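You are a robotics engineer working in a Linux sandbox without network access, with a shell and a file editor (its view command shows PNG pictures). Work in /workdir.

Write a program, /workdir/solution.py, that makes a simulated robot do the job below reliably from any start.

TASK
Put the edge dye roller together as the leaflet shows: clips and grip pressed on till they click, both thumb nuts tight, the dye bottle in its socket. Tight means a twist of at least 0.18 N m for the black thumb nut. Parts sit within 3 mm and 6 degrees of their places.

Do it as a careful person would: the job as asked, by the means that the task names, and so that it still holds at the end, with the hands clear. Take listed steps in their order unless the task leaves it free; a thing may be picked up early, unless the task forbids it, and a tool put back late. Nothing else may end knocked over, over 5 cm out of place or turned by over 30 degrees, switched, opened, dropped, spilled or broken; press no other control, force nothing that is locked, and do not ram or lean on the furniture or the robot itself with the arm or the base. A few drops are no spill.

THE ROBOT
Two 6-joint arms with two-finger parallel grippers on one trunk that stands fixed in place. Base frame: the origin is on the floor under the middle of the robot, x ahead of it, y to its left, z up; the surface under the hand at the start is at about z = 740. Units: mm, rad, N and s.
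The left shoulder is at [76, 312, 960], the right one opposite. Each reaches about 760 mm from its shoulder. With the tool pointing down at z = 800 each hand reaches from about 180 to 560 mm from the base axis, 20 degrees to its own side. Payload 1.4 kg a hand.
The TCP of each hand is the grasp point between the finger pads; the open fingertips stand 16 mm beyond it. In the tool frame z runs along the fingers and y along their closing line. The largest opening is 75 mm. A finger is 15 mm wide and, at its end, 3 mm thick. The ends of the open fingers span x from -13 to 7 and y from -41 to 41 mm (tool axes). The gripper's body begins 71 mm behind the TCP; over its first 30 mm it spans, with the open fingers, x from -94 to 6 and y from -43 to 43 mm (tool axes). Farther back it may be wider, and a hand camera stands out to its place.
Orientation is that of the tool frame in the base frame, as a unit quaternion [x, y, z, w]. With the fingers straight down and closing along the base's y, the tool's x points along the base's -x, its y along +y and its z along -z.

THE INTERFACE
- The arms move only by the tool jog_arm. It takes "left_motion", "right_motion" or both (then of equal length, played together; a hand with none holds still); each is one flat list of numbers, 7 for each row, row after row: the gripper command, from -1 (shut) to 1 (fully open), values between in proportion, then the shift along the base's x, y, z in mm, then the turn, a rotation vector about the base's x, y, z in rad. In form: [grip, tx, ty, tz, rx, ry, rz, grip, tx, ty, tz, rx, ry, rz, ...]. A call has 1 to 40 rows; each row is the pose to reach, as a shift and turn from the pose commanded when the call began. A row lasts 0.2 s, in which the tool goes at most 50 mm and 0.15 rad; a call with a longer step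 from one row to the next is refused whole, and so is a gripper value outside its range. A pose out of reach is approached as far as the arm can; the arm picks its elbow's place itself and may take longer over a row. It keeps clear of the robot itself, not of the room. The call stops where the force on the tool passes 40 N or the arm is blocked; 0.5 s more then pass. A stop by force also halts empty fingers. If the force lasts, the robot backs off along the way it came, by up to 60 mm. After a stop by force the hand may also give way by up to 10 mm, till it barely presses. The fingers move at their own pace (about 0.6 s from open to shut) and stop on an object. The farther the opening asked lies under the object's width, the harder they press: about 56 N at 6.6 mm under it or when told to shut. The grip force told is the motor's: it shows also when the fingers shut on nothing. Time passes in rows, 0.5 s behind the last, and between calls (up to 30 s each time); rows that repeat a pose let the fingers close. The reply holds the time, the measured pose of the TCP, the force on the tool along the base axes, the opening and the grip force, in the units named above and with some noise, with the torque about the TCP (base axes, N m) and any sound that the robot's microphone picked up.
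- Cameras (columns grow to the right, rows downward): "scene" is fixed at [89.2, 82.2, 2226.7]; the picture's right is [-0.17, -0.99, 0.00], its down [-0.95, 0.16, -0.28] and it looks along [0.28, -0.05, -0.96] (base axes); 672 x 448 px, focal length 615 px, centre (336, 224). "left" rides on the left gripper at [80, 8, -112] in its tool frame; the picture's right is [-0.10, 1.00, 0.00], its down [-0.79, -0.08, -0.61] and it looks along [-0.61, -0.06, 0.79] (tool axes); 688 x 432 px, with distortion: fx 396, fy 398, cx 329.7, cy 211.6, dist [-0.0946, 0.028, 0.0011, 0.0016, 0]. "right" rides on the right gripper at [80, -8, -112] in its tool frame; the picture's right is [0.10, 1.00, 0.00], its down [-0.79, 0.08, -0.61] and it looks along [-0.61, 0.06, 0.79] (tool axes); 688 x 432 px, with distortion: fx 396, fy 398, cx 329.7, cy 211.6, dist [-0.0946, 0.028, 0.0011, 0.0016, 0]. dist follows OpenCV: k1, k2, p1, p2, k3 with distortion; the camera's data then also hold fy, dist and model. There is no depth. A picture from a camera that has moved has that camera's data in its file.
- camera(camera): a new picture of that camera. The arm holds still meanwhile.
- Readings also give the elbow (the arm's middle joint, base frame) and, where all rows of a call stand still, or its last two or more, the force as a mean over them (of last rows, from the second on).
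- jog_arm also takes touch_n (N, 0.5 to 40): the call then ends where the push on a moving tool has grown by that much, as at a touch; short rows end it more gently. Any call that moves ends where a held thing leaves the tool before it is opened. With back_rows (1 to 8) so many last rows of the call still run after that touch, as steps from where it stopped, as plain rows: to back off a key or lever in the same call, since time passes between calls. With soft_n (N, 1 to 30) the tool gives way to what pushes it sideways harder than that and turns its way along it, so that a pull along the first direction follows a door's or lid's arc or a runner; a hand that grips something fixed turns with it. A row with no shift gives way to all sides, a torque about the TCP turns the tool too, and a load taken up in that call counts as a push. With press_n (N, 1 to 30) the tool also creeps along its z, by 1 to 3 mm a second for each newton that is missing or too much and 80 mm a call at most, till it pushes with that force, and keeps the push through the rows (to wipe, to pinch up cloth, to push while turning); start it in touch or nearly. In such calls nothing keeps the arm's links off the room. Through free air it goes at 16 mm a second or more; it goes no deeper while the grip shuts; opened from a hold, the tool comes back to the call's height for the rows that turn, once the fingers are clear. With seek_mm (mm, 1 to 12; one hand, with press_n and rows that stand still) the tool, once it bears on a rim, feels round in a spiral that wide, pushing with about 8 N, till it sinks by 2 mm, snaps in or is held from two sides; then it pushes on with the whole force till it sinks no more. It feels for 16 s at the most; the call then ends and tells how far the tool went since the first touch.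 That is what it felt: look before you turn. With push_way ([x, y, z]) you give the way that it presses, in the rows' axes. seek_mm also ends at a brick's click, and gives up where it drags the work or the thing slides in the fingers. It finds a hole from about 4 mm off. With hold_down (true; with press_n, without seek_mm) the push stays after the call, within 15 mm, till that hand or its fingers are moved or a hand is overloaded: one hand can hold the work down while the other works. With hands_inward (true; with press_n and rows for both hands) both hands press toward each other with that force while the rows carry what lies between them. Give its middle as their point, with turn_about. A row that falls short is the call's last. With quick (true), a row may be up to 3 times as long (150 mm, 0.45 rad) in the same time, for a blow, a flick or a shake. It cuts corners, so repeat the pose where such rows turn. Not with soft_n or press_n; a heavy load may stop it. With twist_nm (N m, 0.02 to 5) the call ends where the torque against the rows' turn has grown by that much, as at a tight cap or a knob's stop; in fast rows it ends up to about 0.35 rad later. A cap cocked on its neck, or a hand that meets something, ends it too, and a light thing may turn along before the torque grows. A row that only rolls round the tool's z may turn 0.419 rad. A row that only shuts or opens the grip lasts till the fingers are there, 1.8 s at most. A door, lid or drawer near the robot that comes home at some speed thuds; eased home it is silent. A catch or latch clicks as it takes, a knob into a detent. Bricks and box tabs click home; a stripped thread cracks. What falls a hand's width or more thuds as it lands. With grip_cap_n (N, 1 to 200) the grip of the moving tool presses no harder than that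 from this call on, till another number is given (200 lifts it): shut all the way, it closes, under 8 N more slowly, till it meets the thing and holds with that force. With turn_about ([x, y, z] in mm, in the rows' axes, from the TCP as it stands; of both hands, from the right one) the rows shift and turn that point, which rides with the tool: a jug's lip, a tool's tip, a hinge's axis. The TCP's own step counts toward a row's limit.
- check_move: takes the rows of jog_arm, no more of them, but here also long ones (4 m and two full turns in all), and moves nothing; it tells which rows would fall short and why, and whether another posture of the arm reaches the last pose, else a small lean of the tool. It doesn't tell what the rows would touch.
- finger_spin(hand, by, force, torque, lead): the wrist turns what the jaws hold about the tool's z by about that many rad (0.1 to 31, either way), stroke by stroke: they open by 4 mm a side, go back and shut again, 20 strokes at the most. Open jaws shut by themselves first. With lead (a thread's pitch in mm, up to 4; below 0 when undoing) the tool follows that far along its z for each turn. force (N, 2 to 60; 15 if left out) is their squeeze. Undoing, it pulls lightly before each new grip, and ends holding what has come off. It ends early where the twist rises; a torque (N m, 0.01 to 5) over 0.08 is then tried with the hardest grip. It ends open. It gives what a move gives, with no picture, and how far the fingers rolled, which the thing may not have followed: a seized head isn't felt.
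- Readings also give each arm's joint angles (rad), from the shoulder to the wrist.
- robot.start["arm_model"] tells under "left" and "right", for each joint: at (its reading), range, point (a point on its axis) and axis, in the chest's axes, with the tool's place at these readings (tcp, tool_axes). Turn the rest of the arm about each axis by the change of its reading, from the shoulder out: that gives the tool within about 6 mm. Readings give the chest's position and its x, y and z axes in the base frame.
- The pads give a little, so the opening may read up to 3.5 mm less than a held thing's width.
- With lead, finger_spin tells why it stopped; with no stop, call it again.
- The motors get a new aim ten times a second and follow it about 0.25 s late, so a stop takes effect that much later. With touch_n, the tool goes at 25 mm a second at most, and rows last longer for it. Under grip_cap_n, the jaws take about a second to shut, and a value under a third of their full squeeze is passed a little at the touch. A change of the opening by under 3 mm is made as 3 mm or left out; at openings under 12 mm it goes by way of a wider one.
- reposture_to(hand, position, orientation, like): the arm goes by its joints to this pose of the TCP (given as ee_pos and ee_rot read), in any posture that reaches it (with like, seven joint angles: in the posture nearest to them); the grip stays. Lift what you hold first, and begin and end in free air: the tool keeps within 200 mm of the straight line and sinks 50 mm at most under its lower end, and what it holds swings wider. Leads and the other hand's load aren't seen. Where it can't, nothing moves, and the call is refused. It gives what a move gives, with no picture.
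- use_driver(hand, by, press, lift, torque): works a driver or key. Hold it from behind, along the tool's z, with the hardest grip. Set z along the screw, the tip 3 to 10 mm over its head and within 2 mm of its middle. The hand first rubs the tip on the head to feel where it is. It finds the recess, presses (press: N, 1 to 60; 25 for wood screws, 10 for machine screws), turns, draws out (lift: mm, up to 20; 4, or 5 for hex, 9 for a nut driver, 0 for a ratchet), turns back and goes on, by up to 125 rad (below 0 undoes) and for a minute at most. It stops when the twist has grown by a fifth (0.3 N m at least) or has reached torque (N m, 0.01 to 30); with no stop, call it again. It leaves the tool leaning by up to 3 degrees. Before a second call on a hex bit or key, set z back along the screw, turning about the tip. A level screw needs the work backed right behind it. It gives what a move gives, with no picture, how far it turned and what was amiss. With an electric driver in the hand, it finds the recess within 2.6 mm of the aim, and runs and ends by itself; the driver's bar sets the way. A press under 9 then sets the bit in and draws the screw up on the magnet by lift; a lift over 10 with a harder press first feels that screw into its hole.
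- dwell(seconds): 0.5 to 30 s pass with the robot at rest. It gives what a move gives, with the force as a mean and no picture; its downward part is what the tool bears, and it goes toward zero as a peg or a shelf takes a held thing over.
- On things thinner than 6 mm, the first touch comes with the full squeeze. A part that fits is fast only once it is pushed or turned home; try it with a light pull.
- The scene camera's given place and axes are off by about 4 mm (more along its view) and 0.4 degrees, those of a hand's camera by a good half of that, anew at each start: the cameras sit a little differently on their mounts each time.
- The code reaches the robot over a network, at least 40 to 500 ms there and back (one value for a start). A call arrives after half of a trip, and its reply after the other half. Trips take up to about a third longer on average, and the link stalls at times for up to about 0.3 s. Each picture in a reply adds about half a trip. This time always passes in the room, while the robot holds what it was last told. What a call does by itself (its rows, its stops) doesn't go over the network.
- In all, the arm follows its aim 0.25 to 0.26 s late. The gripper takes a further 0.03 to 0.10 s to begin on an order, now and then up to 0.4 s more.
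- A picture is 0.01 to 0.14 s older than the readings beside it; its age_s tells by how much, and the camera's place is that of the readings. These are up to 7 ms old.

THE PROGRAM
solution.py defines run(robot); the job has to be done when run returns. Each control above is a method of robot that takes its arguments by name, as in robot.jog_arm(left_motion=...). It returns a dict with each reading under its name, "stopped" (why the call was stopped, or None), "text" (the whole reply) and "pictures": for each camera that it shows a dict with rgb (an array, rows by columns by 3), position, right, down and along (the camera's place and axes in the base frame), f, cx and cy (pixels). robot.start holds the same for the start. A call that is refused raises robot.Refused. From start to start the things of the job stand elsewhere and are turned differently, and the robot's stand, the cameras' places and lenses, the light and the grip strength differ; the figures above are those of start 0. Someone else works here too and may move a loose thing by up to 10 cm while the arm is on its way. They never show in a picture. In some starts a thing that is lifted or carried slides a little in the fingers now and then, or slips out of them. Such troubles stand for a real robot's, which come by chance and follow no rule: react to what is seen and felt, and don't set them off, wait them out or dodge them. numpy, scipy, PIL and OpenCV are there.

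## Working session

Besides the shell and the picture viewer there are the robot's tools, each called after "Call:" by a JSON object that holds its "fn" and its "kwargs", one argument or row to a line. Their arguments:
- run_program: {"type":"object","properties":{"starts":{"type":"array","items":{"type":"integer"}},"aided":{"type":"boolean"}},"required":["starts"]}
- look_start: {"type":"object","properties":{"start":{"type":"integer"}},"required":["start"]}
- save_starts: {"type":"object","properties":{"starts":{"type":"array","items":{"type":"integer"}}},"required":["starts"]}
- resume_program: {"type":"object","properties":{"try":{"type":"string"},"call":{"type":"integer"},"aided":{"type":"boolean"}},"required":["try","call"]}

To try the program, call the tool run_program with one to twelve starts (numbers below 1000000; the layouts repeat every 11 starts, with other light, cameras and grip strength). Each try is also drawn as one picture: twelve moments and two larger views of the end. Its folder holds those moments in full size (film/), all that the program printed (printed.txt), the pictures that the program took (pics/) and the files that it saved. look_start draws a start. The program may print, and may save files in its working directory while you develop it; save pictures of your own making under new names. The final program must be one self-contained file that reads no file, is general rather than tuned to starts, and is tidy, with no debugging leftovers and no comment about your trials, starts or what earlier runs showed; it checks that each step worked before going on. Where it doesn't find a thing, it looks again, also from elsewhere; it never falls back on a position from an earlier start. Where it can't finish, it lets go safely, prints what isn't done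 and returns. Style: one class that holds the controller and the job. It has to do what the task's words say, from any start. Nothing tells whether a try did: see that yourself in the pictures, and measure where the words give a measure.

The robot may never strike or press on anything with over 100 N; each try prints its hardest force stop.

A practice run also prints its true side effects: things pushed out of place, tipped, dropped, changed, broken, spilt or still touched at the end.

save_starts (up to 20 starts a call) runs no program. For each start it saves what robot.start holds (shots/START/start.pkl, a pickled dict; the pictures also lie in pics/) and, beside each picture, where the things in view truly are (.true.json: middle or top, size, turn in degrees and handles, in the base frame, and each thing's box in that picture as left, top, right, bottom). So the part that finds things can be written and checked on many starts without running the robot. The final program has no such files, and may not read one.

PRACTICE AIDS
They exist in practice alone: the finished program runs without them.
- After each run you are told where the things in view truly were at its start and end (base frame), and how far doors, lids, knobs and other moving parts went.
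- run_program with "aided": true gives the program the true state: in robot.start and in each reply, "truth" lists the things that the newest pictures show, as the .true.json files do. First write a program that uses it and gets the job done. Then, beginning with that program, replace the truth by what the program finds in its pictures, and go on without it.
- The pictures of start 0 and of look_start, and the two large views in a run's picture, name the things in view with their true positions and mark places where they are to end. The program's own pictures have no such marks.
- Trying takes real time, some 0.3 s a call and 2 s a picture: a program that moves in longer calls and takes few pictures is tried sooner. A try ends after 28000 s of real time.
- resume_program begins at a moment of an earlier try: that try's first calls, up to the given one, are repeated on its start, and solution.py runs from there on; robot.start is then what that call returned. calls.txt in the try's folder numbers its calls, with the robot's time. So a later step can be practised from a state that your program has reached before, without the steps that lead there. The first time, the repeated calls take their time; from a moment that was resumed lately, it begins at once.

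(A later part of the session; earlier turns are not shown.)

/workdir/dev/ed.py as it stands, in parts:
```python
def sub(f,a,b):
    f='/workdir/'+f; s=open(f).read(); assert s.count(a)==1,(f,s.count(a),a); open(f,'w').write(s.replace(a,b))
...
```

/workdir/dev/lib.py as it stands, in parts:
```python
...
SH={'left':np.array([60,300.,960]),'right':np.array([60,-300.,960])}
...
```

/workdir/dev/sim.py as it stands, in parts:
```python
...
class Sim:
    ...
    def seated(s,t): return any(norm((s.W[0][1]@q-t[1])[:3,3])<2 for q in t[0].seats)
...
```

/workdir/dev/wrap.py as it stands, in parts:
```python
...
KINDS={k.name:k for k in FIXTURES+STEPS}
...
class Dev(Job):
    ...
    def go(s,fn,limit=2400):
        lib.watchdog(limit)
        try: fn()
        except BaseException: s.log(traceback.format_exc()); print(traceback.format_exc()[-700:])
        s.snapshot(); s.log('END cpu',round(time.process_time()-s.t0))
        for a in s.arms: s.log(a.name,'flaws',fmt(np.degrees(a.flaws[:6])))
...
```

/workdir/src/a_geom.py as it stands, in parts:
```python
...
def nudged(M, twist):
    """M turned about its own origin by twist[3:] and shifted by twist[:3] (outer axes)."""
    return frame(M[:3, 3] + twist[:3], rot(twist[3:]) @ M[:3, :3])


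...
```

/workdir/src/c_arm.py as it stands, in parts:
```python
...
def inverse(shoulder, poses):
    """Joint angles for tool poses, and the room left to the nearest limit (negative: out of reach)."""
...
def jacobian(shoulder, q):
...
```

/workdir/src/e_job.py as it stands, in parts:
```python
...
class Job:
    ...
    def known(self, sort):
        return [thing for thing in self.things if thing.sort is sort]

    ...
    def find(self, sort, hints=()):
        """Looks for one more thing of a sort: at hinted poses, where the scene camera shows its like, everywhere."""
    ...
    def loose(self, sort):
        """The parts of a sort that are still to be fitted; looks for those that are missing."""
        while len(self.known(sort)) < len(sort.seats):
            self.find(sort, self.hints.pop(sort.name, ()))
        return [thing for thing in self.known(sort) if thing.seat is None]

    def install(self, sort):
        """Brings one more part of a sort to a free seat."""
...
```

```bash
cd /workdir && sed -n 560,830p src/e_job.py; cat dev/wrap.py dev/sim.py dev/probe_body.py dev/ed.py dev/mv.py dev/ov.py
```

```text
        carried = lever(thing.pose[:3, 3] - (0, 0, 9))
        sizes = np.r_[slide, 0.2 + slide / 20, slide, rad((0.3 + twist / 12, twist, 0.3 + twist / 12))]
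        return carried @ np.diag(sizes ** 2) @ carried.T

    def take_hold(self, arm, thing, pinch):
        """Shuts the fingers, which squares the part to the pads."""
        pose, thing.origin = inv(self.tool(arm)) @ thing.pose, thing.pose
        self.open_to(arm, 0)
        if not pinch.width - 4.5 < arm.opening < pinch.width + 2:
            self.open_to(arm, pinch.width + 2 * PICK_GAP + 4)
            self.creep(arm, self.over(thing, self.tool(arm)), pace=4)
            self.lose(thing, 'was missed')
        point, axis = carry(pose, pinch.point), pose[:3, :3] @ pinch.axis
        R = swing(axis, Y * np.sign(axis[1])) @ pose[:3, :3]
        thing.pose, thing.arm, thing.seat = frame(point * (1, 0, 1) - R @ pinch.point, R), arm, None
        arm.load, arm.pinch = thing, pinch
        self.tie(thing, self.riding(None, None), self.slide_doubt(thing, 1.0, 2.0) + doubt(0.3, 0.3, 0.5, 0.5))

    def check_hold(self, arm, *wanted, slide=1.0):
        """Measures the held part, and what lies beyond it."""
        thing = arm.load
        self.loosen(thing, self.slide_doubt(thing, slide, 1.5 * slide))
        view = self.look(arm, thing, *wanted)
        if (thing.agreement or 0) < SEEN:
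            self.loosen(thing, self.slide_doubt(thing, 5, 12))
            self.measure(view, thing)
        if arm.opening < arm.pinch.width - 4.5:
            self.lose(thing, 'has slipped out')

    def pick(self, thing, move):
        arm = move.arm
        thing.pose = thing.pose @ move.spin
        self.close_in(arm, thing, move.grasp)
        self.take_hold(arm, thing, move.grasp.pinch)
        self.creep(arm, shifted(self.tool(arm), 22 * Z), pace=3)
        self.check_hold(arm)

    def let_go(self, arm):
        """Takes the push off, opens the fingers and draws them away."""
        thing, tool = arm.load, self.tool(arm)
        rows = self.riding(self.pose_of(thing), arm) + self.relative(arm, thing)
        thing.pose, thing.arm, arm.load = self.pose_of(thing), None, None
        self.tie(thing, rows, doubt(0.8, 0.8, 1.2, 1.2))
        self.send(arm, line_to(arm.aim, arm.read, 15))
        self.open_to(arm, arm.pinch.width + 2 * RELEASE_GAP)
        self.creep(arm, within_reach(arm.shoulder, self.over(thing, tool)), pace=3)
        self.stand_off(arm, self.planned(arm), 35)
        self.open_to(arm, WIDEST)

    def set_down(self, arm, goal):
        """Lays the held part on the table, and sees how it has come to lie."""
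        thing = arm.load
        self.travel(arm, self.raised(arm, shifted(goal @ inv(thing.pose), 20 * Z)))
        self.check_hold(arm, slide=2)
        self.settle(arm, shifted(goal @ inv(thing.pose), 8 * Z), within=2, tries=2)
        for _ in range(5):
            self.creep(arm, shifted(self.planned(arm), -6 * Z))
            if self.tool(arm)[2, 3] - self.planned(arm)[2, 3] > 3.5:
                break
        self.let_go(arm)
        self.forget(thing)
        self.find(thing.sort, [thing.pose])

    # ------------------------------------------------------------ fitting

    def off_seat(self, thing, seat):
        """The twist from a part's seat to where it is."""
        return misplacement(thing.sort, self.pose_of(thing), self.seat_pose(thing.sort, seat))

    def height_left(self, thing, seat):
        """How far the part, at its hindmost corner, still is from its seat."""
        off, sort = self.off_seat(thing, seat), thing.sort
        return -((off[:3] + np.cross(off[3:], sort.form.corners)) @ sort.way).min()

    def entering(self, thing, move, height, aside=ORIGIN):
        """The tool pose that holds a part at some height before its seat."""
        seat = self.seat_pose(thing.sort, move.seat)
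        return seat @ frame(aside - height * thing.sort.way) @ move.end_spin @ inv(thing.pose)

    def line_up(self, thing, move, height):
        arm = thing.arm
        for _ in range(3):
            self.settle(arm, self.entering(thing, move, height), within=1.1, tries=2)
            self.check_hold(arm, self.known(BASE)[0], slide=0.3)
            off = self.off_seat(thing, move.seat)
            if norm(np.r_[np.cross(off[:3], thing.sort.way), off[3:] * 40]) < 1.5:
                break

    def feel_in(self, thing, move):
        """Lowers a lined-up part in short steps, pushing and rocking it harder where it sticks."""
        arm, sort = thing.arm, thing.sort
        force = stuck = 0
        for _ in range(9):
            before = -self.off_seat(thing, move.seat)[:3] @ sort.way
            inside = before < sort.entry - 2.5
            height = max(min(before, sort.entry + 1.5) - (7 if inside else 6), -3)
            self.creep(arm, self.entering(thing, move, height), pace=1.5, sway=1.3 + 0.4 * stuck, push=sort.way * force)
            left = -self.off_seat(thing, move.seat)[:3] @ sort.way
            self.note('feel', thing, move.seat, height, float(force))
            stuck = stuck + 1 if left > before - 1.2 else 0
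            if stuck > 1 or (left < 1 and height < -2):
                return
            force = np.clip(force + 0.4 * (left - height - 1), 0, 5 if left < sort.entry - 2.5 else 1)

    def press(self, thing, move):
        arm = thing.arm
        way = self.seat_pose(thing.sort, move.seat)[:3, :3] @ thing.sort.way
        for force in (6, 12, 18, 24):
            self.send(arm, line_to(arm.aim, self.command_for(arm, self.tool(arm), way * force), 6)
                      + self.shaken(arm, self.tool(arm), way * force))
            self.note('press', thing, move.seat, force)
            if 'click' in self.reply['text']:
                break
        self.send(arm, line_to(arm.aim, arm.read, 15))
        return True

    def note(self, *what):
        pass

    def insert(self, thing, move):
        arm, sort, base = thing.arm, thing.sort, self.known(BASE)[0]
        self.travel(arm, self.raised(arm, self.entering(thing, move, sort.entry + 12)))
        self.check_hold(arm, base, slide=2)
        for attempt in range(6):
            self.line_up(thing, move, sort.entry + 4)
            self.note('lined up', thing, move.seat, attempt)
            self.feel_in(thing, move)
            self.check_hold(arm, base, slide=1.5)
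            self.note('looked', thing, move.seat, self.height_left(thing, move.seat))
            if sort in (CLIP, GRIP) and self.height_left(thing, move.seat) < sort.entry - 1.5:
                self.press(thing, move)
                self.check_hold(arm, base, slide=1.5)
                self.note('pressed', thing, move.seat)
            if self.height_left(thing, move.seat) < (sort.entry + 1.5 if sort is NUT else 2.3):
                return
            self.creep(arm, self.entering(thing, move, sort.entry + 5), pace=3)
        raise RuntimeError(f'the {sort.name} does not go in')

    def strokes_for(self, nut, arm):
        """The grasp of a nut on its stud that allows the longest turn, and that turn's first and last angle."""
        grasps = [g for g in grasps_of(NUT) if g.pinch is NUT.pinches[0]]
        costs = self.grasp_costs(NUT, grasps, [nut], self.maps(), RELEASE_GAP + 1, 8)[0, int(arm is self.arms[1])]
        best = (-np.inf,)
        for count in range(2, 14):
            worst = np.max([np.roll(costs, k, axis=1) for k in range(count + 1)], axis=0)
            g, first = np.unravel_index(worst.argmin(), worst.shape)
            best = max(best, (np.log(count) * 6 - worst[g, first], g, first * 15, (first - count) * 15))
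        if not np.isfinite(best[0]):
            raise RuntimeError('the nut cannot be turned')
        return grasps[best[1]], best[2], best[3]

    def screw_down(self, thing, move):
        arm, seat = thing.arm, self.seat_pose(NUT, move.seat)
        height = -self.off_seat(thing, move.seat)[:3] @ NUT.way
        here = self.tool(arm)
        spin = seat @ frame(R=turn(Z, 0))
        poses = [seat @ frame(R=turn(Z, -a)) @ inv(seat) @ here for a in np.arange(6, 121, 6)]
        room = inverse(arm.shoulder, np.array(poses))[1] > 0.05
        free = clearance(self.maps(), np.array(poses), skin(arm.opening)) > 0
        poses = poses[:int(np.cumprod(room & free).sum())]
        self.note('first turn', thing, move.seat, len(poses) * 6)
        if poses:
            self.send(arm, [self.command_for(arm, p, -2 * Z) for p in poses])
        self.check_hold(arm, self.known(BASE)[0])
        self.note('turned', thing, move.seat)
        self.let_go(arm)
        self.look(arm, thing)
        self.note('free', thing, move.seat)
        thing.pose = frame(thing.pose[:3, 3], seat[:3, :3])
        kept, self.things = self.things, [t for t in self.things if t is not thing]
        grasp, first, last = self.strokes_for(thing.pose, arm)
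        self.things = kept
        self.note('strokes', thing, move.seat, first, last, angle(grasp.pose[:3, 2], -Z))
        thing.pose = thing.pose @ frame(R=turn(Z, first))
        self.close_in(arm, thing, grasp)
        angles = (last - first) * eased(rad(first - last) * 300, 42)
        for k in range(45):
            seat = self.seat_pose(NUT, move.seat)
            nut = frame(np.r_[seat[:2, 3], thing.pose[2, 3]], seat[:3, :3]) @ frame(R=turn(Z, first))
            path = [nut @ frame(R=turn(Z, a)) @ grasp.pose for a in np.r_[0, angles]]
            self.open_to(arm, 0)
            width = arm.opening
            self.send(arm, [self.command_for(arm, p, -1.0 * Z) for p in path[1:]])
            lag = gap(self.tool(arm), path[-1])
            self.note('stroke', thing, move.seat, k, width, 'lag', lag[:3].round(1), np.degrees(lag[3:]).round(1), 'T', arm.torque, arm.force)
            if np.degrees(lag[5]) > 4:
                break
            self.send(arm, [arm.read])
            self.open_to(arm, 27 + 2 * RELEASE_GAP + 2)
            self.send(arm, [self.command_for(arm, p) for p in path[-2::-1]])
            if k % 3 == 0:
                self.loosen(thing, doubt(0.2, 1, 0.3, 0))
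                self.look(arm, self.known(BASE)[0], thing)
        self.take_hold(arm, thing, grasp.pinch)

    def sits(self, view, thing, seat):
        """Whether a picture shows a part in its seat as well as anywhere near it; if so, it counts as fitted."""
        sort, base = thing.sort, self.known(BASE)[0]
        self.measure(view, thing)
        off, free = self.off_seat(thing, seat), thing.agreement or 0
        pose = nudged(thing.pose, -off)
        rows = self.riding(pose, base) - self.riding(pose, view.arm)
        fit = align(view.picture, self.camera_of(view.arm), sort.form, pose, sort.play + rows @ self.spread @ rows.T,
                    self.around(view.arm, thing), self.rng)
        self.note('released', thing, seat, f'{free:.2f}', f'{fit.agreement:.2f}' if fit else None)
        if not fit or fit.agreement < max(SEEN - 0.05, free - 0.05):
            return False
        if abs(misplacement(sort, fit.pose, pose)[:3] @ sort.way) > 1.5:
            return False
        thing.pose, thing.seat = pose, seat
        self.tie(thing, self.riding(pose, base), sort.play)
        self.measure(view, thing)
        return True

    def loose(self, sort):
        """The parts of a sort that are still to be fitted; looks for those that are missing."""
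        while len(self.known(sort)) < len(sort.seats):
            self.find(sort, self.hints.pop(sort.name, ()))
        return [thing for thing in self.known(sort) if thing.seat is None]

    def install(self, sort):
        """Brings one more part of a sort to a free seat."""
        for _ in range(10):
            try:
                seats = set(range(len(sort.seats))) - {thing.seat for thing in self.known(sort)}
                moves = [(self.plan(thing, seat), thing) for thing in self.loose(sort) for seat in seats]
                move, thing = min(moves, key=lambda m: m[0].cost if m[0] else np.inf)
                if move is None:
                    raise RuntimeError(f'the {sort.name} cannot be reached')
                self.pick(thing, move)
                if move.seat is None:
                    self.set_down(move.arm, move.goal)
                    continue
                self.insert(thing, move)
                if sort is NUT:
                    self.screw_down(thing, move)
                self.let_go(move.arm)
                if self.sits(self.look(move.arm, self.known(BASE)[0], but=thing), thing, move.seat):
                    return
            except LookupError as mishap:
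                print(mishap)
        raise RuntimeError(f'the {sort.name} could not be fitted')

    def clear_base(self):
        """Takes away the loose parts that lie on the base."""
        for _ in range(8):
            base = self.known(BASE)[0]
            on_base = [t for sort in LOOSE for t in self.loose(sort) if (
                np.abs(carry(inv(base.pose) @ t.pose, sort.form.corners)[:, :2]) < (82, 102)).all(axis=1).any()]
            if not on_base:
                return
            move = self.plan(on_base[0], 0, aside=True)
            if move is None:
                raise RuntimeError(f'the {on_base[0].sort.name} cannot be taken off the base')
            try:
                self.pick(on_base[0], move)
                self.set_down(move.arm, move.goal)
            except LookupError as mishap:
                print(mishap)

    def work(self, steps=STEPS):
        self.survey()
        self.clear_base()
        for sort in steps:
            while self.loose(sort):
                self.install(sort)
"""dev wrapper: logging, snapshots, resume"""
exec(open('/workdir/dev/env.py').read())
import io,copy,traceback
KINDS={k.name:k for k in FIXTURES+STEPS}
class P(pickle.Pickler):
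    def persistent_id(s,o):
        if isinstance(o,Record) and hasattr(o,'spins') and KINDS.get(o.name) is o: return o.name
class U(pickle.Unpickler):
    def persistent_load(s,n): return KINDS[n]
def dumps(o):
    b=io.BytesIO(); P(b).dump(o); return b.getvalue()
def loads(b): return U(io.BytesIO(b)).load()
class Spy:
    def __init__(s,r,n=0): s.r=r; s.n=n; s.start=r.start; s.Refused=r.Refused; s.clock=r.start.get('clock',0); s.truth=r.start.get('truth'); s.job=None
    def __getattr__(s,name):
        def f(**k):
            if s.job is not None: s.job.snapshot()
            s.n+=1; r=getattr(s.r,name)(**k); s.clock=r.get('clock',s.clock); s.truth=r.get('truth',s.truth)
            if name=='camera' and s.job is not None:
                p=r['pictures'][k['camera']]; pickle.dump((dict(p,rgb=cv2.imencode('.png',p['rgb'],[cv2.IMWRITE_PNG_COMPRESSION,1])[1]),k['camera']),open(f'st/p{s.n}.pkl','wb'))
            if name!='camera':
                x=[l for l in r['text'].split('\n') if l and not l.startswith(('left_','right_','chest','clock','left joints','right joints','stops so far'))]
                if x: s.job.log('   !!',' / '.join(x)[:330])
                pickle.dump((s.n,name,k,{a:b for a,b in r.items() if a not in('pictures','truth')}),s.job.mvf); s.job.mvf.flush()
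            return r
        return f
SKIP=('robot','logf','mvf','overview','reply','t0')
def fmt(v,d=1): return '('+' '.join(f'{x:.{d}f}' for x in np.ravel(v))+')'
def tw(t): return fmt(t[:3])+fmt(np.degrees(t[3:]))
def pf(M): return fmt(M[:3,3])+fmt(Rotation.from_matrix(M[:3,:3]).as_euler('ZYX',degrees=True))
class Dev(Job):
    def __init__(s,robot,state=None,n=0):
        s.logf=open('log.txt','w'); s.mvf=open('mv.pkl','wb'); os.makedirs('st',exist_ok=True); s.t0=time.process_time(); s.line=[]
        spy=Spy(robot,n)
        if state is None: Job.__init__(s,spy)
        else:
            s.__dict__.update(loads(open(state,'rb').read())); s.robot=spy; s.overview=None; s.line=[]
        spy.job=s
    def log(s,*a):
        s.flush(); print(f'[{s.robot.n} {s.robot.clock:.0f}s]',*a,file=s.logf,flush=True)
    def flush(s):
        if s.line: l=s.line; s.line=[]; print('      ',' '.join(l),file=s.logf,flush=True)
    def snapshot(s):
        open(f'st/{s.robot.n}.pkl','wb').write(dumps({k:v for k,v in s.__dict__.items() if k not in SKIP}))
    def snap(s,arm):
        v=Job.snap(s,arm); s.flush(); s.line=[f'pic{s.robot.n} {arm.name[0]}']; return v
    def measure(s,view,thing,*k):
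        def rel(): return inv(s.tool(view.arm))@s.pose_of(thing)
        a=rel(); r=Job.measure(s,view,thing,*k); d=in_axes(s.tool(view.arm))@gap(rel(),a)
        s.line.append(f'{thing.sort.name[:7]}:{r:.2f}{fmt(d[:3])}{np.degrees(norm(d[3:])):.1f}' if r is not None else f'{thing.sort.name}:-'); return r
    def recognise(s,view,sort,spot,reach,*k):
        f=Job.recognise(s,view,sort,spot,reach,*k)
        s.log('recognise',sort.name,fmt(spot,0),reach,*((f'{f.score:.2f}',pf(f.fit.pose),'askew'*int(f.own_doubt[2,2]>1)) if f else ())); return f
    def find(s,sort,near=()):
        t=Job.find(s,sort,near); s.log('FOUND',sort.name,pf(t.pose)); return t
    def note(s,what,thing,seat,*x):
        a=thing.arm; s.log(what,thing.sort.name,seat,tw(s.off_seat(thing,seat)),*[round(v,1) if isinstance(v,float) else v for v in x],*(('F',fmt(a.force),'lag',fmt(s.tool(a)[:3,3]-s.planned(a)[:3,3])) if a else ()))
    def pick(s,thing,move):
        T=thing.pose@move.spin@move.grasp.pose; G=move.goal@move.grasp.pose
        s.log('PICK',thing.sort.name,pf(thing.pose),move.arm.name,'seat',move.seat,f'cost {move.cost:.1f} w {move.grasp.pinch.width} z',fmt(T[:3,2],2),'x',fmt(T[:3,0],2),'-> z',fmt(G[:3,2],2),'x',fmt(G[:3,0],2)); Job.pick(s,thing,move)
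        s.log('held',f'open {move.arm.opening}','vs plan',tw(gap(thing.pose@move.grasp.pose,np.eye(4))))
    def lose(s,thing,why):
        s.log('LOST',thing.sort.name,why); Job.lose(s,thing,why)
    def go(s,fn,limit=2400):
        lib.watchdog(limit)
        try: fn()
        except BaseException: s.log(traceback.format_exc()); print(traceback.format_exc()[-700:])
        s.snapshot(); s.log('END cpu',round(time.process_time()-s.t0))
        for a in s.arms: s.log(a.name,'flaws',fmt(np.degrees(a.flaws[:6])))
def restore(run,n):
    """the job as it was after call n of a run (offline)"""
    j=Job.__new__(Job); j.__dict__.update(loads(open(f'/workdir/runs/{run}/st/{n}.pkl','rb').read())); return j
def picture(run,k):
    d=f'/workdir/runs/{run}'
    if os.path.exists(f'{d}/st/p{k}.pkl'):
        p,h=pickle.load(open(f'{d}/st/p{k}.pkl','rb')); p['rgb']=cv2.imdecode(p['rgb'],1); return p,h
    calls=[int(l.split()[0]) for l in open(d+'/calls.txt') if 'camera' in l]
    f=[x for x in sorted(glob.glob(d+'/pics/*.json')) if '/000_' not in x and 'true' not in x][calls.index(k)]; p=json.load(open(f)); p={a:(np.array(b) if isinstance(b,list) else b) for a,b in p.items()}
    p['rgb']=cv2.imread(f[:-5]+'.png')[:,:,::-1].copy(); return p,f[:-5].split('_')[-1]
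"""offline kinematic mock with a crude renderer; usage: sim.py START [method]"""
exec(open('/workdir/dev/wrap.py').read())
BASES={10:(482.5,199),1:(483,-199),8:(533,-50),6:(534,50),0:(533,-50),2:(533,0),3:(533,-50),4:(533,-50),5:(533,-50),7:(583,50),9:(533,50)}
def layout(st):
    f=f'/workdir/dev/layout{st}.pkl'
    if os.path.exists(f): return [[KINDS[n],M] for n,M in pickle.load(open(f,'rb'))]
    T=json.load(open(f'/workdir/shots/{st}/pics/000_scene.true.json'))['things']; W=[[BASE,frame((*BASES[st],740))]]
    for x in T:
        s=NAMES[x['name']]; R=turn(Z,x['yaw']+90)
        if s is WIPER or s is PLATE:
            b=PARTS_BOARD if s is WIPER else ROLLER_REST; q=[p for r,p in b.riders if r is s][0]
            M=frame(np.r_[(x['centre']-R@np.array(q,float))[:2],740],R); W.append([b,M]); W+=[[r,M@frame(p)] for r,p in b.riders]
        if s in LOOSE:
            if x['tilt']>60: R=R@turn(X,90 if x['tilt']<130 else 180)
            W.append([s,resting(s,R,np.r_[x['centre'][:2],x['foot_top_z'][0]])])
    return W
RAYS={}
def render(p,cam,items):
    h,w=p['rgb'].shape[:2]; key=(p['f'],p['cx'])
    if key not in RAYS:
        r=sight(p,np.eye(4),np.stack(np.meshgrid(np.arange(w),np.arange(h)),-1).reshape(-1,2)).reshape(h,w,3); RAYS[key]=r.astype('f')
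    rays=RAYS[key]; im=np.tile(np.float32(TONES['table']),(h,w,1)); zb=np.full((h,w),1e9,'f'); eye=cam[:3,3]
    for form,M in items:
        for so in form.solids:
            C=carry(M,so.corners); px,d=project(p,cam,C)
            if d.min()<4: continue
            lo=np.clip(px.min(0)-8,0,(w,h)).astype(int); hi=np.clip(px.max(0)+9,0,(w,h)).astype(int)
            if (hi-lo).min()<1: continue
            sl=np.s_[lo[1]:hi[1],lo[0]:hi[0]]; L=inv(M)@cam; n=(so.planes[:,:3]@L[:3,:3]).astype('f')
            slope=rays[sl]@n.T+1e-9; t=-(so.planes[:,:3]@L[:3,3]+so.planes[:,3]).astype('f')/slope
            ent=np.where(slope<0,t,0); k=ent.argmax(-1); e=ent.max(-1); hit=(e<np.where(slope>0,t,1e9).min(-1))&(e<zb[sl])&(e>0)
            tone=np.nan_to_num(np.array(TONES[so.tone],float),nan=150); sh=0.75+0.3*(so.planes[:,:3]@M[:3,:3].T)@unit((0.5,0.3,0.8))
            zb[sl][hit]=e[hit]; im[sl][hit]=sh[k[hit],None]*tone
    return np.clip(cv2.GaussianBlur(im,(0,0),0.8)+rng.normal(size=im.shape)*1.5,0,255).astype(np.uint8)
class Sim:
    class Refused(Exception): pass
    def __init__(s,st):
        s.start=pickle.load(open(f'/workdir/shots/{st}/start.pkl','rb')); s.W=layout(st%11); s.st={k:v for k,v in s.start.items() if k!='pictures'}; s.st['text']=''
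        s.cmd={h:lib.pose(s.st,h) for h in('left','right')}; s.mount={h:inv(s.cmd[h])@given_camera(s.start['pictures'][h]) for h in s.cmd}
        s.at=dict(s.cmd); s.held={h:None for h in s.cmd}; s.w={h:75. for h in s.cmd}; s.n=0; s.spin=0
        s.start=dict(s.start,pictures={h:s.camera(h)['pictures'][h] for h in('left','right','scene')})
    def camera(s,camera):
        p=dict(s.start['pictures'][camera]); items=[(k.form,M) for k,M in s.W]
        if camera=='scene': cam=given_camera(p)
        else:
            cam=s.at[camera]@s.mount[camera]; p.update(position=cam[:3,3],right=cam[:3,0],down=cam[:3,1],along=cam[:3,2]); items+=hand_items(s.at[camera],s.w[camera])[1:]
        p['rgb']=render(p,cam,items); s.n+=1; s.st['clock']+=.3
        return {'pictures':{camera:p},'text':'','stopped':None}
    def seated(s,t): return any(norm((s.W[0][1]@q-t[1])[:3,3])<2 for q in t[0].seats)
    def jog_arm(s,left_motion=None,right_motion=None,**k):
        s.n+=1; s.st=dict(s.st,text='',stopped=None)
        for h,m in(('left',left_motion),('right',right_motion)):
            if m is None: continue
            m=np.array(m).reshape(-1,7); assert 0<len(m)<=40 and abs(m[:,0]).max()<=1; M0=prev=s.cmd[h]; s.st['clock']+=len(m)*.2+.8
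            for r in m:
                F=nudged(M0,r[1:]); g=gap(F,prev); assert norm(g[:3])<50 and norm(g[3:])<.15,'step'
                if inverse(lib.SH[h],F)[1]<-.03: print('unreachable row',s.n,h,F[:3,3])
                prev=F; ask=(r[0]+1)*37.5
                if s.held[h] and ask>s.w[h]+1: s.held[h]=None
                if not s.held[h]:
                    if ask<s.w[h]-1:
                        for t in s.W:
                            for q in t[0].pinches:
                                for S in t[0].spins:
                                    L=inv(F)@t[1]@S
                                    if not s.held[h] and abs((L[:3,:3]@q.axis)[1])>.98 and norm(carry(L,q.point)-(0,0,9))<10 and ask<q.width<s.w[h]+1: s.held[h]=(t,inv(F)@t[1]); s.w[h]=q.width-1
                    if not s.held[h]: s.w[h]=ask
                else:
                    t=s.held[h][0]; Jq=jacobian(lib.SH[h],inverse(lib.SH[h],F)[0]); F=nudged(F,-Jq@(Jq[2]*t[0].weight/1000/STIFFNESS)*(ask<5 and not s.seated(t))); M=F@s.held[h][1]
                    for seat in t[0].seats:
                        d=(inv(s.W[0][1]@seat)@M)[:3,3]; over=d@t[0].way+(9 if t[0] is NUT and s.spin<40 else 0); s.spin+=t[0] is NUT and norm(d)<12
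                        if norm(np.cross(d,t[0].way))<9 and over>0: F=shifted(F,-t[0].way*over)
                    F=shifted(F,Z*max(0,740-lowest(t[0].form,F@s.held[h][1]))); t[1]=F@s.held[h][1]
            s.cmd[h]=prev; s.at[h]=F; s.st[h+'_ee_pos']=list(F[:3,3]); s.st[h+'_ee_rot']=list(Rotation.from_matrix(F[:3,:3]).as_quat()); s.st[h+'_gripper_width']=s.w[h]
        return s.st
if __name__=='__main__':
    st=int(sys.argv[1]); d=f'/workdir/runs/sim{st}'; os.system(f'rm -rf {d}'); os.makedirs(d); os.chdir(d); sim=Sim(st); sim.n=0
    j=Dev(sim); j.go(getattr(j,sys.argv[2] if len(sys.argv)>2 else 'work'),500)
def probe_body(j):
    rng=np.random.default_rng(1); out=[]
    for arm in j.arms:
        for other in j.arms:
            if other is not arm: j.park(other)
        j.travel(arm,frame(arm.shoulder+(270,-150*arm.side,0),aimed(-20*arm.side,0,0)))
        poses=[]
        for _ in range(40000):
            p=np.array([rng.uniform(170,400),rng.uniform(-330,330),rng.uniform(750,930)])
            M=frame(p,aimed(heading(p-arm.shoulder),rng.uniform(-40,50),rng.uniform(-120,120))@turn(X,rng.normal()*15))
            q,room=inverse(arm.shoulder,M)
            if np.minimum(q-LIMITS[:,0],LIMITS[:,1]-q).min()>.05 and distance(forward(arm.shoulder,q),M)<.5 and carry(M,HAND_SKIN)[:,0].min()<250: poses.append(M)
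            if len(poses)>=450: break
        for M in poses:
            try: r=j.robot.r.check_move(**{arm.name+'_motion':[1.0,*map(float,gap(M,arm.aim))]}); out.append((arm.name,M,r['text']))
            except j.robot.Refused as e: out.append((arm.name,M,'REFUSED '+str(e)))
        pickle.dump(out,open('body.pkl','wb'))
def sub(f,a,b):
    f='/workdir/'+f; s=open(f).read(); assert s.count(a)==1,(f,s.count(a),a); open(f,'w').write(s.replace(a,b))
def J(a,b): sub('src/e_job.py',a,b)
def method(name,new,f='src/e_job.py'):
    import re
    f='/workdir/'+f; s=open(f).read(); m=re.search(r'^( *)def '+name+r'\(',s,re.M); assert m,name
    ind=m.group(1); e=re.search(r'\n\n+(?='+ind+r'[^\s]|\Z)' if not ind else r'\n\n+(?= {0,4}[^\s])|\n*\Z',s[m.start():]); end=m.start()+e.start() if e else len(s)
    open(f,'w').write(s[:m.start()]+new.strip('\n')+s[end:])
"""mv.py run a b : calls a..b"""
import pickle,sys,numpy as np
np.set_printoptions(precision=2,suppress=True,linewidth=220)
f=open(f'/workdir/runs/{sys.argv[1]}/mv.pkl','rb'); a,b=map(int,sys.argv[2:4])
for _ in range(100000):
    try: n,name,k,r=pickle.load(f)
    except EOFError: break
    if a<=n<=b:
        h='left' if 'left_motion' in k else 'right'; m=np.reshape(k[h+'_motion'],(-1,7))
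        print(n,h[0],len(m),m[-1],'pos',r[h+'_ee_pos'],'w',r[h+'_gripper_width'],'gf',r[h+'_gripper_force'],'F',r[h+'_wrist_force'],'T',r[h+'_ft_torque'],r['stopped'] or '')
"""ov.py run pic [pic..] : overlay of the belief after each picture (next picture at or after that call); env Z=zoom on thing name, RAW=1 raw, RAW=2 both"""
exec(open('/workdir/dev/wrap.py').read())
ims=[]; run=None; sc=float(os.environ.get('S',1)); Zm=os.environ.get('Z'); RAW=int(os.environ.get('RAW',0))
for a in sys.argv[1:]:
    if not a.isdigit(): run=a; continue
    k=int(a); k=next(i for i in range(k,k+30) if os.path.exists(f'/workdir/runs/{run}/st/p{i}.pkl'))
    p,h=picture(run,k); j=restore(run,k); arm=j.arms[h=='right']; cam=j.camera_of(arm); sc_=j.around(arm)
    for raw in ((0,),(1,),(1,0))[RAW]:
        im=draw(p,cam,sc_[5:],sc_,sc) if not raw else cv2.resize(p['rgb'],None,fx=sc,fy=sc,interpolation=cv2.INTER_CUBIC)
        if Zm:
            pt=j.tool(arm)[:3,3]+j.tool(arm)[:3,2]*14 if Zm=='tcp' else min((carry(j.pose_of(t),t.sort.middle) for t in j.known(KINDS[Zm])),key=lambda c:norm(c-j.tool(arm)[:3,3]))
            u,v=(project(p,cam,pt)[0]*sc).astype(int); W=int(os.environ.get('W',220)); im=np.pad(im,((W,W),(W,W),(0,0)))[max(v,0)+W//4:max(v,0)+2*W-W//4,max(u,0):max(u,0)+2*W]
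        im=im[::-1,::-1].copy(); cv2.putText(im,f'{run} {k}',(4,16),0,.5,(255,255,0),1); ims.append(im)
show(ims,cols=int(os.environ.get('C',2)))
```

```bash
cd /workdir && python - <<'E'
exec(open('dev/ed.py').read())
sub('dev/sim.py',"t=s.held[h][0]; Jq=jacobian(lib.SH[h],inverse(lib.SH[h],F)[0]); F=nudged(F,-Jq@(Jq[2]*t[0].weight/1000/STIFFNESS)*(ask<5 and not s.seated(t))); M=F@s.held[h][1]",
"t=s.held[h][0]; Jq=jacobian(lib.SH[h],inverse(lib.SH[h],F)[0]); F=nudged(F,-Jq@(Jq[2]*t[0].weight/1000/STIFFNESS)); M=F@s.held[h][1]")
sub('dev/sim.py',"    j=Dev(sim); j.go(getattr(j,sys.argv[2] if len(sys.argv)>2 else 'work'),500)",
"""    j=Dev(sim)
    def part(steps):
        for sort in FIXTURES+(BOTTLE,):
            while len(j.known(sort))<max(1,len(sort.seats)): j.find(sort)
        for sort in steps:
            while j.loose(sort): j.install(sort)
    j.go((lambda:part([KINDS[n] for n in sys.argv[2].split(',')])) if len(sys.argv)>2 else j.work,500)""")
E
cat dev/env.py; (timeout 520 python dev/sim.py 3 nut > tmp/s3.txt 2>&1 &) ; timeout 520 python dev/sim.py 8 clip,grip > tmp/s8.txt 2>&1; sleep 5; tail -5 tmp/s3.txt tmp/s8.txt; grep -v '^       pic' runs/sim8/log.txt | cut -c1-200 | tail -40;  grep -v '^       pic' runs/sim3/log.txt | cut -c1-200| tail -40
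```

```text
import sys,os; sys.path.insert(0,'/workdir/dev'); os.environ['OPENBLAS_NUM_THREADS']='1'
import lib,pickle,time,json,glob
for _f in sorted(glob.glob('/workdir/src/*.py')): exec(compile(open(_f).read(),_f,'exec'))
np.set_printoptions(precision=2,suppress=True,linewidth=200)
rng=np.random.default_rng(0)
def draw(p,cam,items,scene,sc=2,col=(255,0,255),im=None):
    if im is None: im=cv2.resize(p['rgb'],None,fx=sc,fy=sc,interpolation=cv2.INTER_CUBIC)
    for f,M in items:
        for q in outline(p,cam,f,M,scene).pixels: cv2.circle(im,tuple(((q+.5)*sc*16-8).round().astype(int)),11,col,-1,cv2.LINE_AA,4)
    return im
def show(ims,out='/workdir/tmp/a.png',cols=2,flip=False):
    ims=[(i[::-1,::-1] if flip else i) for i in ims]
    H=max(i.shape[0] for i in ims);W=max(i.shape[1] for i in ims)
    ims=[np.pad(i,((0,H-i.shape[0]),(0,W-i.shape[1]),(0,0))) for i in ims]
    while len(ims)%cols: ims.append(ims[0]*0)
    cv2.imwrite(out,np.vstack([np.hstack(ims[i:i+cols]) for i in range(0,len(ims),cols)])[:,:,::-1])
NAMES={'dye trough':TROUGH,'small dye bottle':BOTTLE,'bearing cheek':CHEEK,'black wiper bar':WIPER,'brass roller':ROLLER,'steel work plate':PLATE,'blue guide fence':FENCE,'red bearing clip':CLIP,'black turning grip':GRIP,'black thumb nut':NUT,'roller parts board':PARTS_BOARD,'roller rest':ROLLER_REST}
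[259 506s] released clip 0 (-167.9 -62.7 -47.7)(-10.2 34.7 0.6) 0.80 None
[259 506s] PICK clip (357.2 -149.4 744.4)(177.0 -34.5 11.4) right seat 0 cost 2.0 w 14 z (0.05 -0.16 -0.99) x (-1.00 -0.07 -0.04) -> z (0.61 -0.00 -0.79) x (-0.79 0.00 -0.61)
[269 519s] held open 13 vs plan (-0.2 0.0 0.4)(0.0 -0.0 -0.0)
[273 527s] lined up clip 0 (0.0 0.0 10.0)(0.0 0.0 0.0) 0 F (0.5 0.2 0.2) lag (-0.0 -0.0 0.0)
[274 530s] feel clip 0 (0.0 0.0 1.5)(-0.0 -0.0 0.0) 1.5 0.0 F (0.5 0.2 0.2) lag (-0.0 -0.0 0.0)
[275 532s] feel clip 0 (0.0 -0.0 -0.0)(-0.0 -0.0 -0.0) -3 0.0 F (0.5 0.2 0.2) lag (-0.0 -0.0 3.0)
[276 532s] looked clip 0 (0.1 0.0 -0.0)(0.0 -0.0 0.0) -0.0 F (0.5 0.2 0.2) lag (-0.0 -0.0 3.0)
[277 536s] press clip 0 (-27.7 -11.8 -30.4)(-2.6 6.4 0.5) 6 F (0.5 0.2 0.2) lag (-0.0 -0.0 0.0)
[278 540s] press clip 0 (-78.4 -32.7 -50.7)(-6.5 17.1 1.0) 12 F (0.5 0.2 0.2) lag (-0.0 -0.0 25.3)
[279 545s] press clip 0 (-131.5 -52.4 -49.9)(-9.4 27.7 1.1) 18 F (0.5 0.2 0.2) lag (-0.0 -0.0 46.1)
[280 548s] press clip 0 (-167.2 -62.6 -48.2)(-10.2 34.4 0.6) 24 F (0.5 0.2 0.2) lag (-0.0 -0.0 47.4)
[282 550s] pressed clip 0 (-167.3 -62.6 -48.3)(-10.2 34.4 0.6) F (0.5 0.2 0.2) lag (-0.0 -0.0 0.1)
[288 558s] released clip 0 (-167.7 -62.6 -47.5)(-10.1 34.7 0.6) 0.80 None
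[288 558s] PICK clip (357.4 -149.3 744.5)(177.0 -34.5 11.4) right seat 0 cost 1.9 w 14 z (-0.08 -0.17 -0.98) x (-1.00 -0.05 0.09) -> z (0.50 -0.00 -0.87) x (-0.87 0.00 -0.50)
[298 572s] held open 13 vs plan (0.1 -0.0 0.0)(-0.0 0.0 -0.0)
[302 579s] lined up clip 0 (0.0 0.0 10.0)(0.0 -0.0 -0.0) 0 F (0.5 0.2 0.2) lag (-0.0 -0.0 0.0)
[303 582s] feel clip 0 (0.0 0.0 1.5)(-0.0 -0.0 -0.0) 1.5 0.0 F (0.5 0.2 0.2) lag (-0.0 -0.0 0.0)
[304 584s] feel clip 0 (0.0 -0.0 0.2)(-0.0 -0.0 -0.0) -3 0.0 F (0.5 0.2 0.2) lag (-0.0 -0.0 3.2)
[305 584s] looked clip 0 (0.0 0.0 0.2)(-0.0 -0.0 0.0) 0.2 F (0.5 0.2 0.2) lag (-0.0 -0.0 3.2)
[306 588s] press clip 0 (-24.2 -10.1 -27.0)(-2.2 5.5 0.3) 6 F (0.5 0.2 0.2) lag (-0.0 -0.0 0.0)
[307 593s] press clip 0 (-67.4 -27.8 -50.5)(-5.6 14.7 0.5) 12 F (0.5 0.2 0.2) lag (-0.0 -0.0 19.4)
[308 597s] press clip 0 (-112.1 -44.7 -49.7)(-8.3 23.5 0.3) 18 F (0.5 0.2 0.2) lag (-0.0 -0.0 47.9)
[309 601s] press clip 0 (-142.1 -54.2 -49.2)(-9.3 29.0 -0.3) 24 F (0.5 0.2 0.2) lag (-0.0 -0.0 52.6)
[311 603s] pressed clip 0 (-142.1 -54.1 -49.3)(-9.2 29.0 -0.3) F (0.5 0.2 0.2) lag (-0.0 -0.0 0.1)
[317 610s] released clip 0 (-142.0 -54.1 -49.1)(-9.3 29.0 -0.4) 0.79 None
[317 610s] Traceback (most recent call last):
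  File "<string>", line 66, in go
  File "/workdir/dev/sim.py", line 84, in <lambda>
    j.go((lambda:part([KINDS[n] for n in sys.argv[2].split(',')])) if len(sys.argv)>2 else j.work,500)
                 ~~~~^^^^^^^^^^^^^^^^^^^^^^^^^^^^^^^^^^^^^^^^^^^^
  File "/workdir/dev/sim.py", line 83, in part
    while j.loose(sort): j.install(sort)
                         ~~~~~~~~~^^^^^^
  File "/workdir/src/e_job.py", line 801, in install
    raise RuntimeError(f'the {sort.name} could not be fitted')
RuntimeError: the clip could not be fitted

[317 610s] END cpu 32
[317 610s] left flaws (-0.0 -0.3 0.0 0.2 0.0 -0.1)
[317 610s] right flaws (-0.1 -0.1 0.0 -0.0 0.0 -0.0)
[387 1032s] stroke nut 0 (-2.4 -2.1 -0.1)(-0.3 0.0 -0.0) 6 26 lag [-1.5 -1.5  0.1] [-0.5  0.5 -0. ] T [-0.02 -0.01 -0.01] [0.3 0.6 0.3]
[393 1048s] stroke nut 0 (-2.4 -2.1 -0.1)(-0.3 0.0 -0.0) 7 26 lag [-1.4 -1.5  0. ] [-0.5  0.5 -0. ] T [-0.02 -0.01 -0.01] [0.3 0.6 0.3]
[398 1063s] stroke nut 0 (-2.4 -2.1 -0.1)(-0.3 0.0 -0.0) 8 26 lag [-1.5 -1.5  0.1] [-0.5  0.5 -0. ] T [-0.02 -0.01 -0.01] [0.3 0.6 0.3]
[403 1078s] stroke nut 0 (-2.4 -2.1 -0.1)(-0.3 0.0 -0.0) 9 26 lag [-1.5 -1.5  0. ] [-0.5  0.5 -0. ] T [-0.02 -0.01 -0.01] [0.3 0.6 0.3]
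[409 1094s] stroke nut 0 (-2.1 -2.0 -1.5)(-0.7 0.3 -0.0) 10 26 lag [-1.3 -1.5  1.5] [-0.5  0.5  0. ] T [-0.02 -0.01 -0.01] [0.3 0.6 0.3]
[414 1109s] stroke nut 0 (-2.1 -2.0 -1.5)(-0.7 0.3 -0.0) 11 26 lag [-1.5 -1.5  0. ] [-0.5  0.5 -0. ] T [-0.02 -0.01 -0.01] [0.3 0.6 0.3]
[419 1125s] stroke nut 0 (-2.1 -2.0 -1.5)(-0.7 0.3 -0.0) 12 26 lag [-1.5 -1.5  0.1] [-0.5  0.5 -0. ] T [-0.02 -0.01 -0.01] [0.3 0.6 0.3]
[425 1141s] stroke nut 0 (-2.1 -2.0 -1.5)(-0.7 0.3 -0.0) 13 26 lag [-1.5 -1.5  0. ] [-0.5  0.5 -0. ] T [-0.02 -0.01 -0.01] [0.3 0.6 0.3]
[430 1156s] stroke nut 0 (-2.1 -2.0 -1.5)(-0.7 0.3 -0.0) 14 26 lag [-1.5 -1.5  0.1] [-0.5  0.5 -0. ] T [-0.02 -0.01 -0.01] [0.3 0.6 0.3]
[435 1171s] stroke nut 0 (-2.1 -2.0 -1.5)(-0.7 0.3 -0.0) 15 26 lag [-1.5 -1.5  0. ] [-0.5  0.5 -0. ] T [-0.02 -0.01 -0.01] [0.3 0.6 0.3]
[441 1187s] stroke nut 0 (-1.9 -1.8 2.2)(-0.0 0.8 -0.0) 16 26 lag [-1.3 -1.4 -3.7] [-0.5  0.5 -0. ] T [-0.02 -0.01 -0.01] [0.3 0.6 0.3]
[446 1202s] stroke nut 0 (-1.9 -1.8 2.2)(-0.0 0.8 -0.0) 17 26 lag [-1.4 -1.5  0. ] [-0.5  0.5 -0. ] T [-0.02 -0.01 -0.01] [0.3 0.6 0.3]
[451 1218s] stroke nut 0 (-1.9 -1.8 2.2)(-0.0 0.8 -0.0) 18 26 lag [-1.4 -1.5  0.1] [-0.5  0.5 -0. ] T [-0.02 -0.01 -0.01] [0.3 0.6 0.3]
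[457 1234s] stroke nut 0 (-1.9 -1.8 2.2)(-0.0 0.8 -0.0) 19 26 lag [-1.4 -1.5  0.1] [-0.5  0.5 -0. ] T [-0.02 -0.01 -0.01] [0.3 0.6 0.3]
[462 1249s] stroke nut 0 (-1.9 -1.8 2.2)(-0.0 0.8 -0.0) 20 26 lag [-1.4 -1.5  0. ] [-0.5  0.5 -0. ] T [-0.02 -0.01 -0.01] [0.3 0.6 0.3]
[467 1264s] stroke nut 0 (-1.9 -1.8 2.2)(-0.0 0.8 -0.0) 21 26 lag [-1.4 -1.5  0.1] [-0.5  0.5 -0. ] T [-0.02 -0.01 -0.01] [0.3 0.6 0.3]
[473 1280s] stroke nut 0 (-1.9 -1.8 2.2)(-0.0 0.8 -0.0) 22 26 lag [-1.4 -1.5  0. ] [-0.5  0.5 -0. ] T [-0.02 -0.01 -0.01] [0.3 0.6 0.3]
[478 1295s] stroke nut 0 (-1.9 -1.8 2.2)(-0.0 0.8 -0.0) 23 26 lag [-1.4 -1.5  0.1] [-0.5  0.5 -0. ] T [-0.02 -0.01 -0.01] [0.3 0.6 0.3]
[483 1311s] stroke nut 0 (-1.9 -1.8 2.2)(-0.0 0.8 -0.0) 24 26 lag [-1.4 -1.5  0. ] [-0.5  0.5 -0. ] T [-0.02 -0.01 -0.01] [0.3 0.6 0.3]
[489 1327s] stroke nut 0 (-2.3 -1.9 -0.2)(-0.1 0.7 -0.0) 25 26 lag [-1.6 -1.5  2.4] [-0.5  0.4 -0. ] T [-0.02 -0.01 -0.01] [0.3 0.6 0.3]
[494 1342s] stroke nut 0 (-2.3 -1.9 -0.2)(-0.1 0.7 -0.0) 26 26 lag [-1.5 -1.5  0. ] [-0.5  0.5 -0. ] T [-0.02 -0.01 -0.01] [0.3 0.6 0.3]
[499 1357s] stroke nut 0 (-2.3 -1.9 -0.2)(-0.1 0.7 -0.0) 27 26 lag [-1.5 -1.5  0.1] [-0.5  0.5 -0. ] T [-0.02 -0.01 -0.01] [0.3 0.6 0.3]
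[505 1373s] stroke nut 0 (-2.3 -1.9 -0.2)(-0.1 0.7 -0.0) 28 26 lag [-1.4 -1.5  0. ] [-0.5  0.5 -0. ] T [-0.02 -0.01 -0.01] [0.3 0.6 0.3]
[510 1388s] stroke nut 0 (-2.3 -1.9 -0.2)(-0.1 0.7 -0.0) 29 26 lag [-1.5 -1.5  0.1] [-0.5  0.5 -0. ] T [-0.02 -0.01 -0.01] [0.3 0.6 0.3]
[515 1404s] stroke nut 0 (-2.3 -1.9 -0.2)(-0.1 0.7 -0.0) 30 26 lag [-1.5 -1.5  0.1] [-0.5  0.5 -0. ] T [-0.02 -0.01 -0.01] [0.3 0.6 0.3]
[521 1420s] stroke nut 0 (-1.7 -1.7 2.8)(0.1 1.2 -0.0) 31 26 lag [-1.2 -1.4 -2.9] [-0.5  0.6  0. ] T [-0.02 -0.01 -0.01] [0.3 0.6 0.3]
[526 1435s] stroke nut 0 (-1.7 -1.7 2.8)(0.1 1.2 -0.0) 32 26 lag [-1.4 -1.5  0.1] [-0.5  0.5 -0. ] T [-0.02 -0.01 -0.01] [0.3 0.6 0.3]
[531 1450s] stroke nut 0 (-1.7 -1.7 2.8)(0.1 1.2 -0.0) 33 26 lag [-1.4 -1.5  0. ] [-0.5  0.5 -0. ] T [-0.02 -0.01 -0.01] [0.3 0.6 0.3]
[537 1466s] stroke nut 0 (-1.7 -1.7 2.8)(0.1 1.2 -0.0) 34 26 lag [-1.4 -1.5  0.1] [-0.5  0.5 -0. ] T [-0.02 -0.01 -0.01] [0.3 0.6 0.3]
[542 1481s] stroke nut 0 (-1.7 -1.7 2.8)(0.1 1.2 -0.0) 35 26 lag [-1.4 -1.5  0. ] [-0.5  0.5 -0. ] T [-0.02 -0.01 -0.01] [0.3 0.6 0.3]
[547 1497s] stroke nut 0 (-1.7 -1.7 2.8)(0.1 1.2 -0.0) 36 26 lag [-1.4 -1.5  0.1] [-0.5  0.5 -0. ] T [-0.02 -0.01 -0.01] [0.3 0.6 0.3]
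[553 1513s] stroke nut 0 (-1.7 -1.7 2.8)(0.1 1.2 -0.0) 37 26 lag [-1.4 -1.5  0. ] [-0.5  0.5 -0. ] T [-0.02 -0.01 -0.01] [0.3 0.6 0.3]
[558 1528s] stroke nut 0 (-1.7 -1.7 2.8)(0.1 1.2 -0.0) 38 26 lag [-1.4 -1.5  0.1] [-0.5  0.5 -0. ] T [-0.02 -0.01 -0.01] [0.3 0.6 0.3]
[563 1543s] stroke nut 0 (-1.7 -1.7 2.8)(0.1 1.2 -0.0) 39 26 lag [-1.4 -1.5  0. ] [-0.5  0.5 -0. ] T [-0.02 -0.01 -0.01] [0.3 0.6 0.3]
[569 1559s] stroke nut 0 (-1.6 -2.2 3.3)(0.7 1.5 0.0) 40 26 lag [-1.4 -1.6 -0.5] [-0.5  0.5  0. ] T [-0.02 -0.01 -0.01] [0.3 0.6 0.3]
[574 1574s] stroke nut 0 (-1.6 -2.2 3.3)(0.7 1.5 0.0) 41 26 lag [-1.4 -1.5  0. ] [-0.5  0.5 -0. ] T [-0.02 -0.01 -0.01] [0.3 0.6 0.3]
[579 1590s] stroke nut 0 (-1.6 -2.2 3.3)(0.7 1.5 0.0) 42 26 lag [-1.4 -1.5  0.1] [-0.5  0.5 -0. ] T [-0.02 -0.01 -0.01] [0.3 0.6 0.3]
[585 1606s] stroke nut 0 (-1.6 -2.2 3.3)(0.7 1.5 0.0) 43 26 lag [-1.4 -1.5  0.1] [-0.5  0.5 -0. ] T [-0.02 -0.01 -0.01] [0.3 0.6 0.3]
[590 1621s] stroke nut 0 (-1.6 -2.2 3.3)(0.7 1.5 0.0) 44 26 lag [-1.4 -1.5  0. ] [-0.5  0.5 -0. ] T [-0.02 -0.01 -0.01] [0.3 0.6 0.3]
[600 1638s] released nut 0 (-0.9 -2.5 1.5)(1.0 1.2 0.0) 0.48 0.13tail: option used in invalid context -- 5
```

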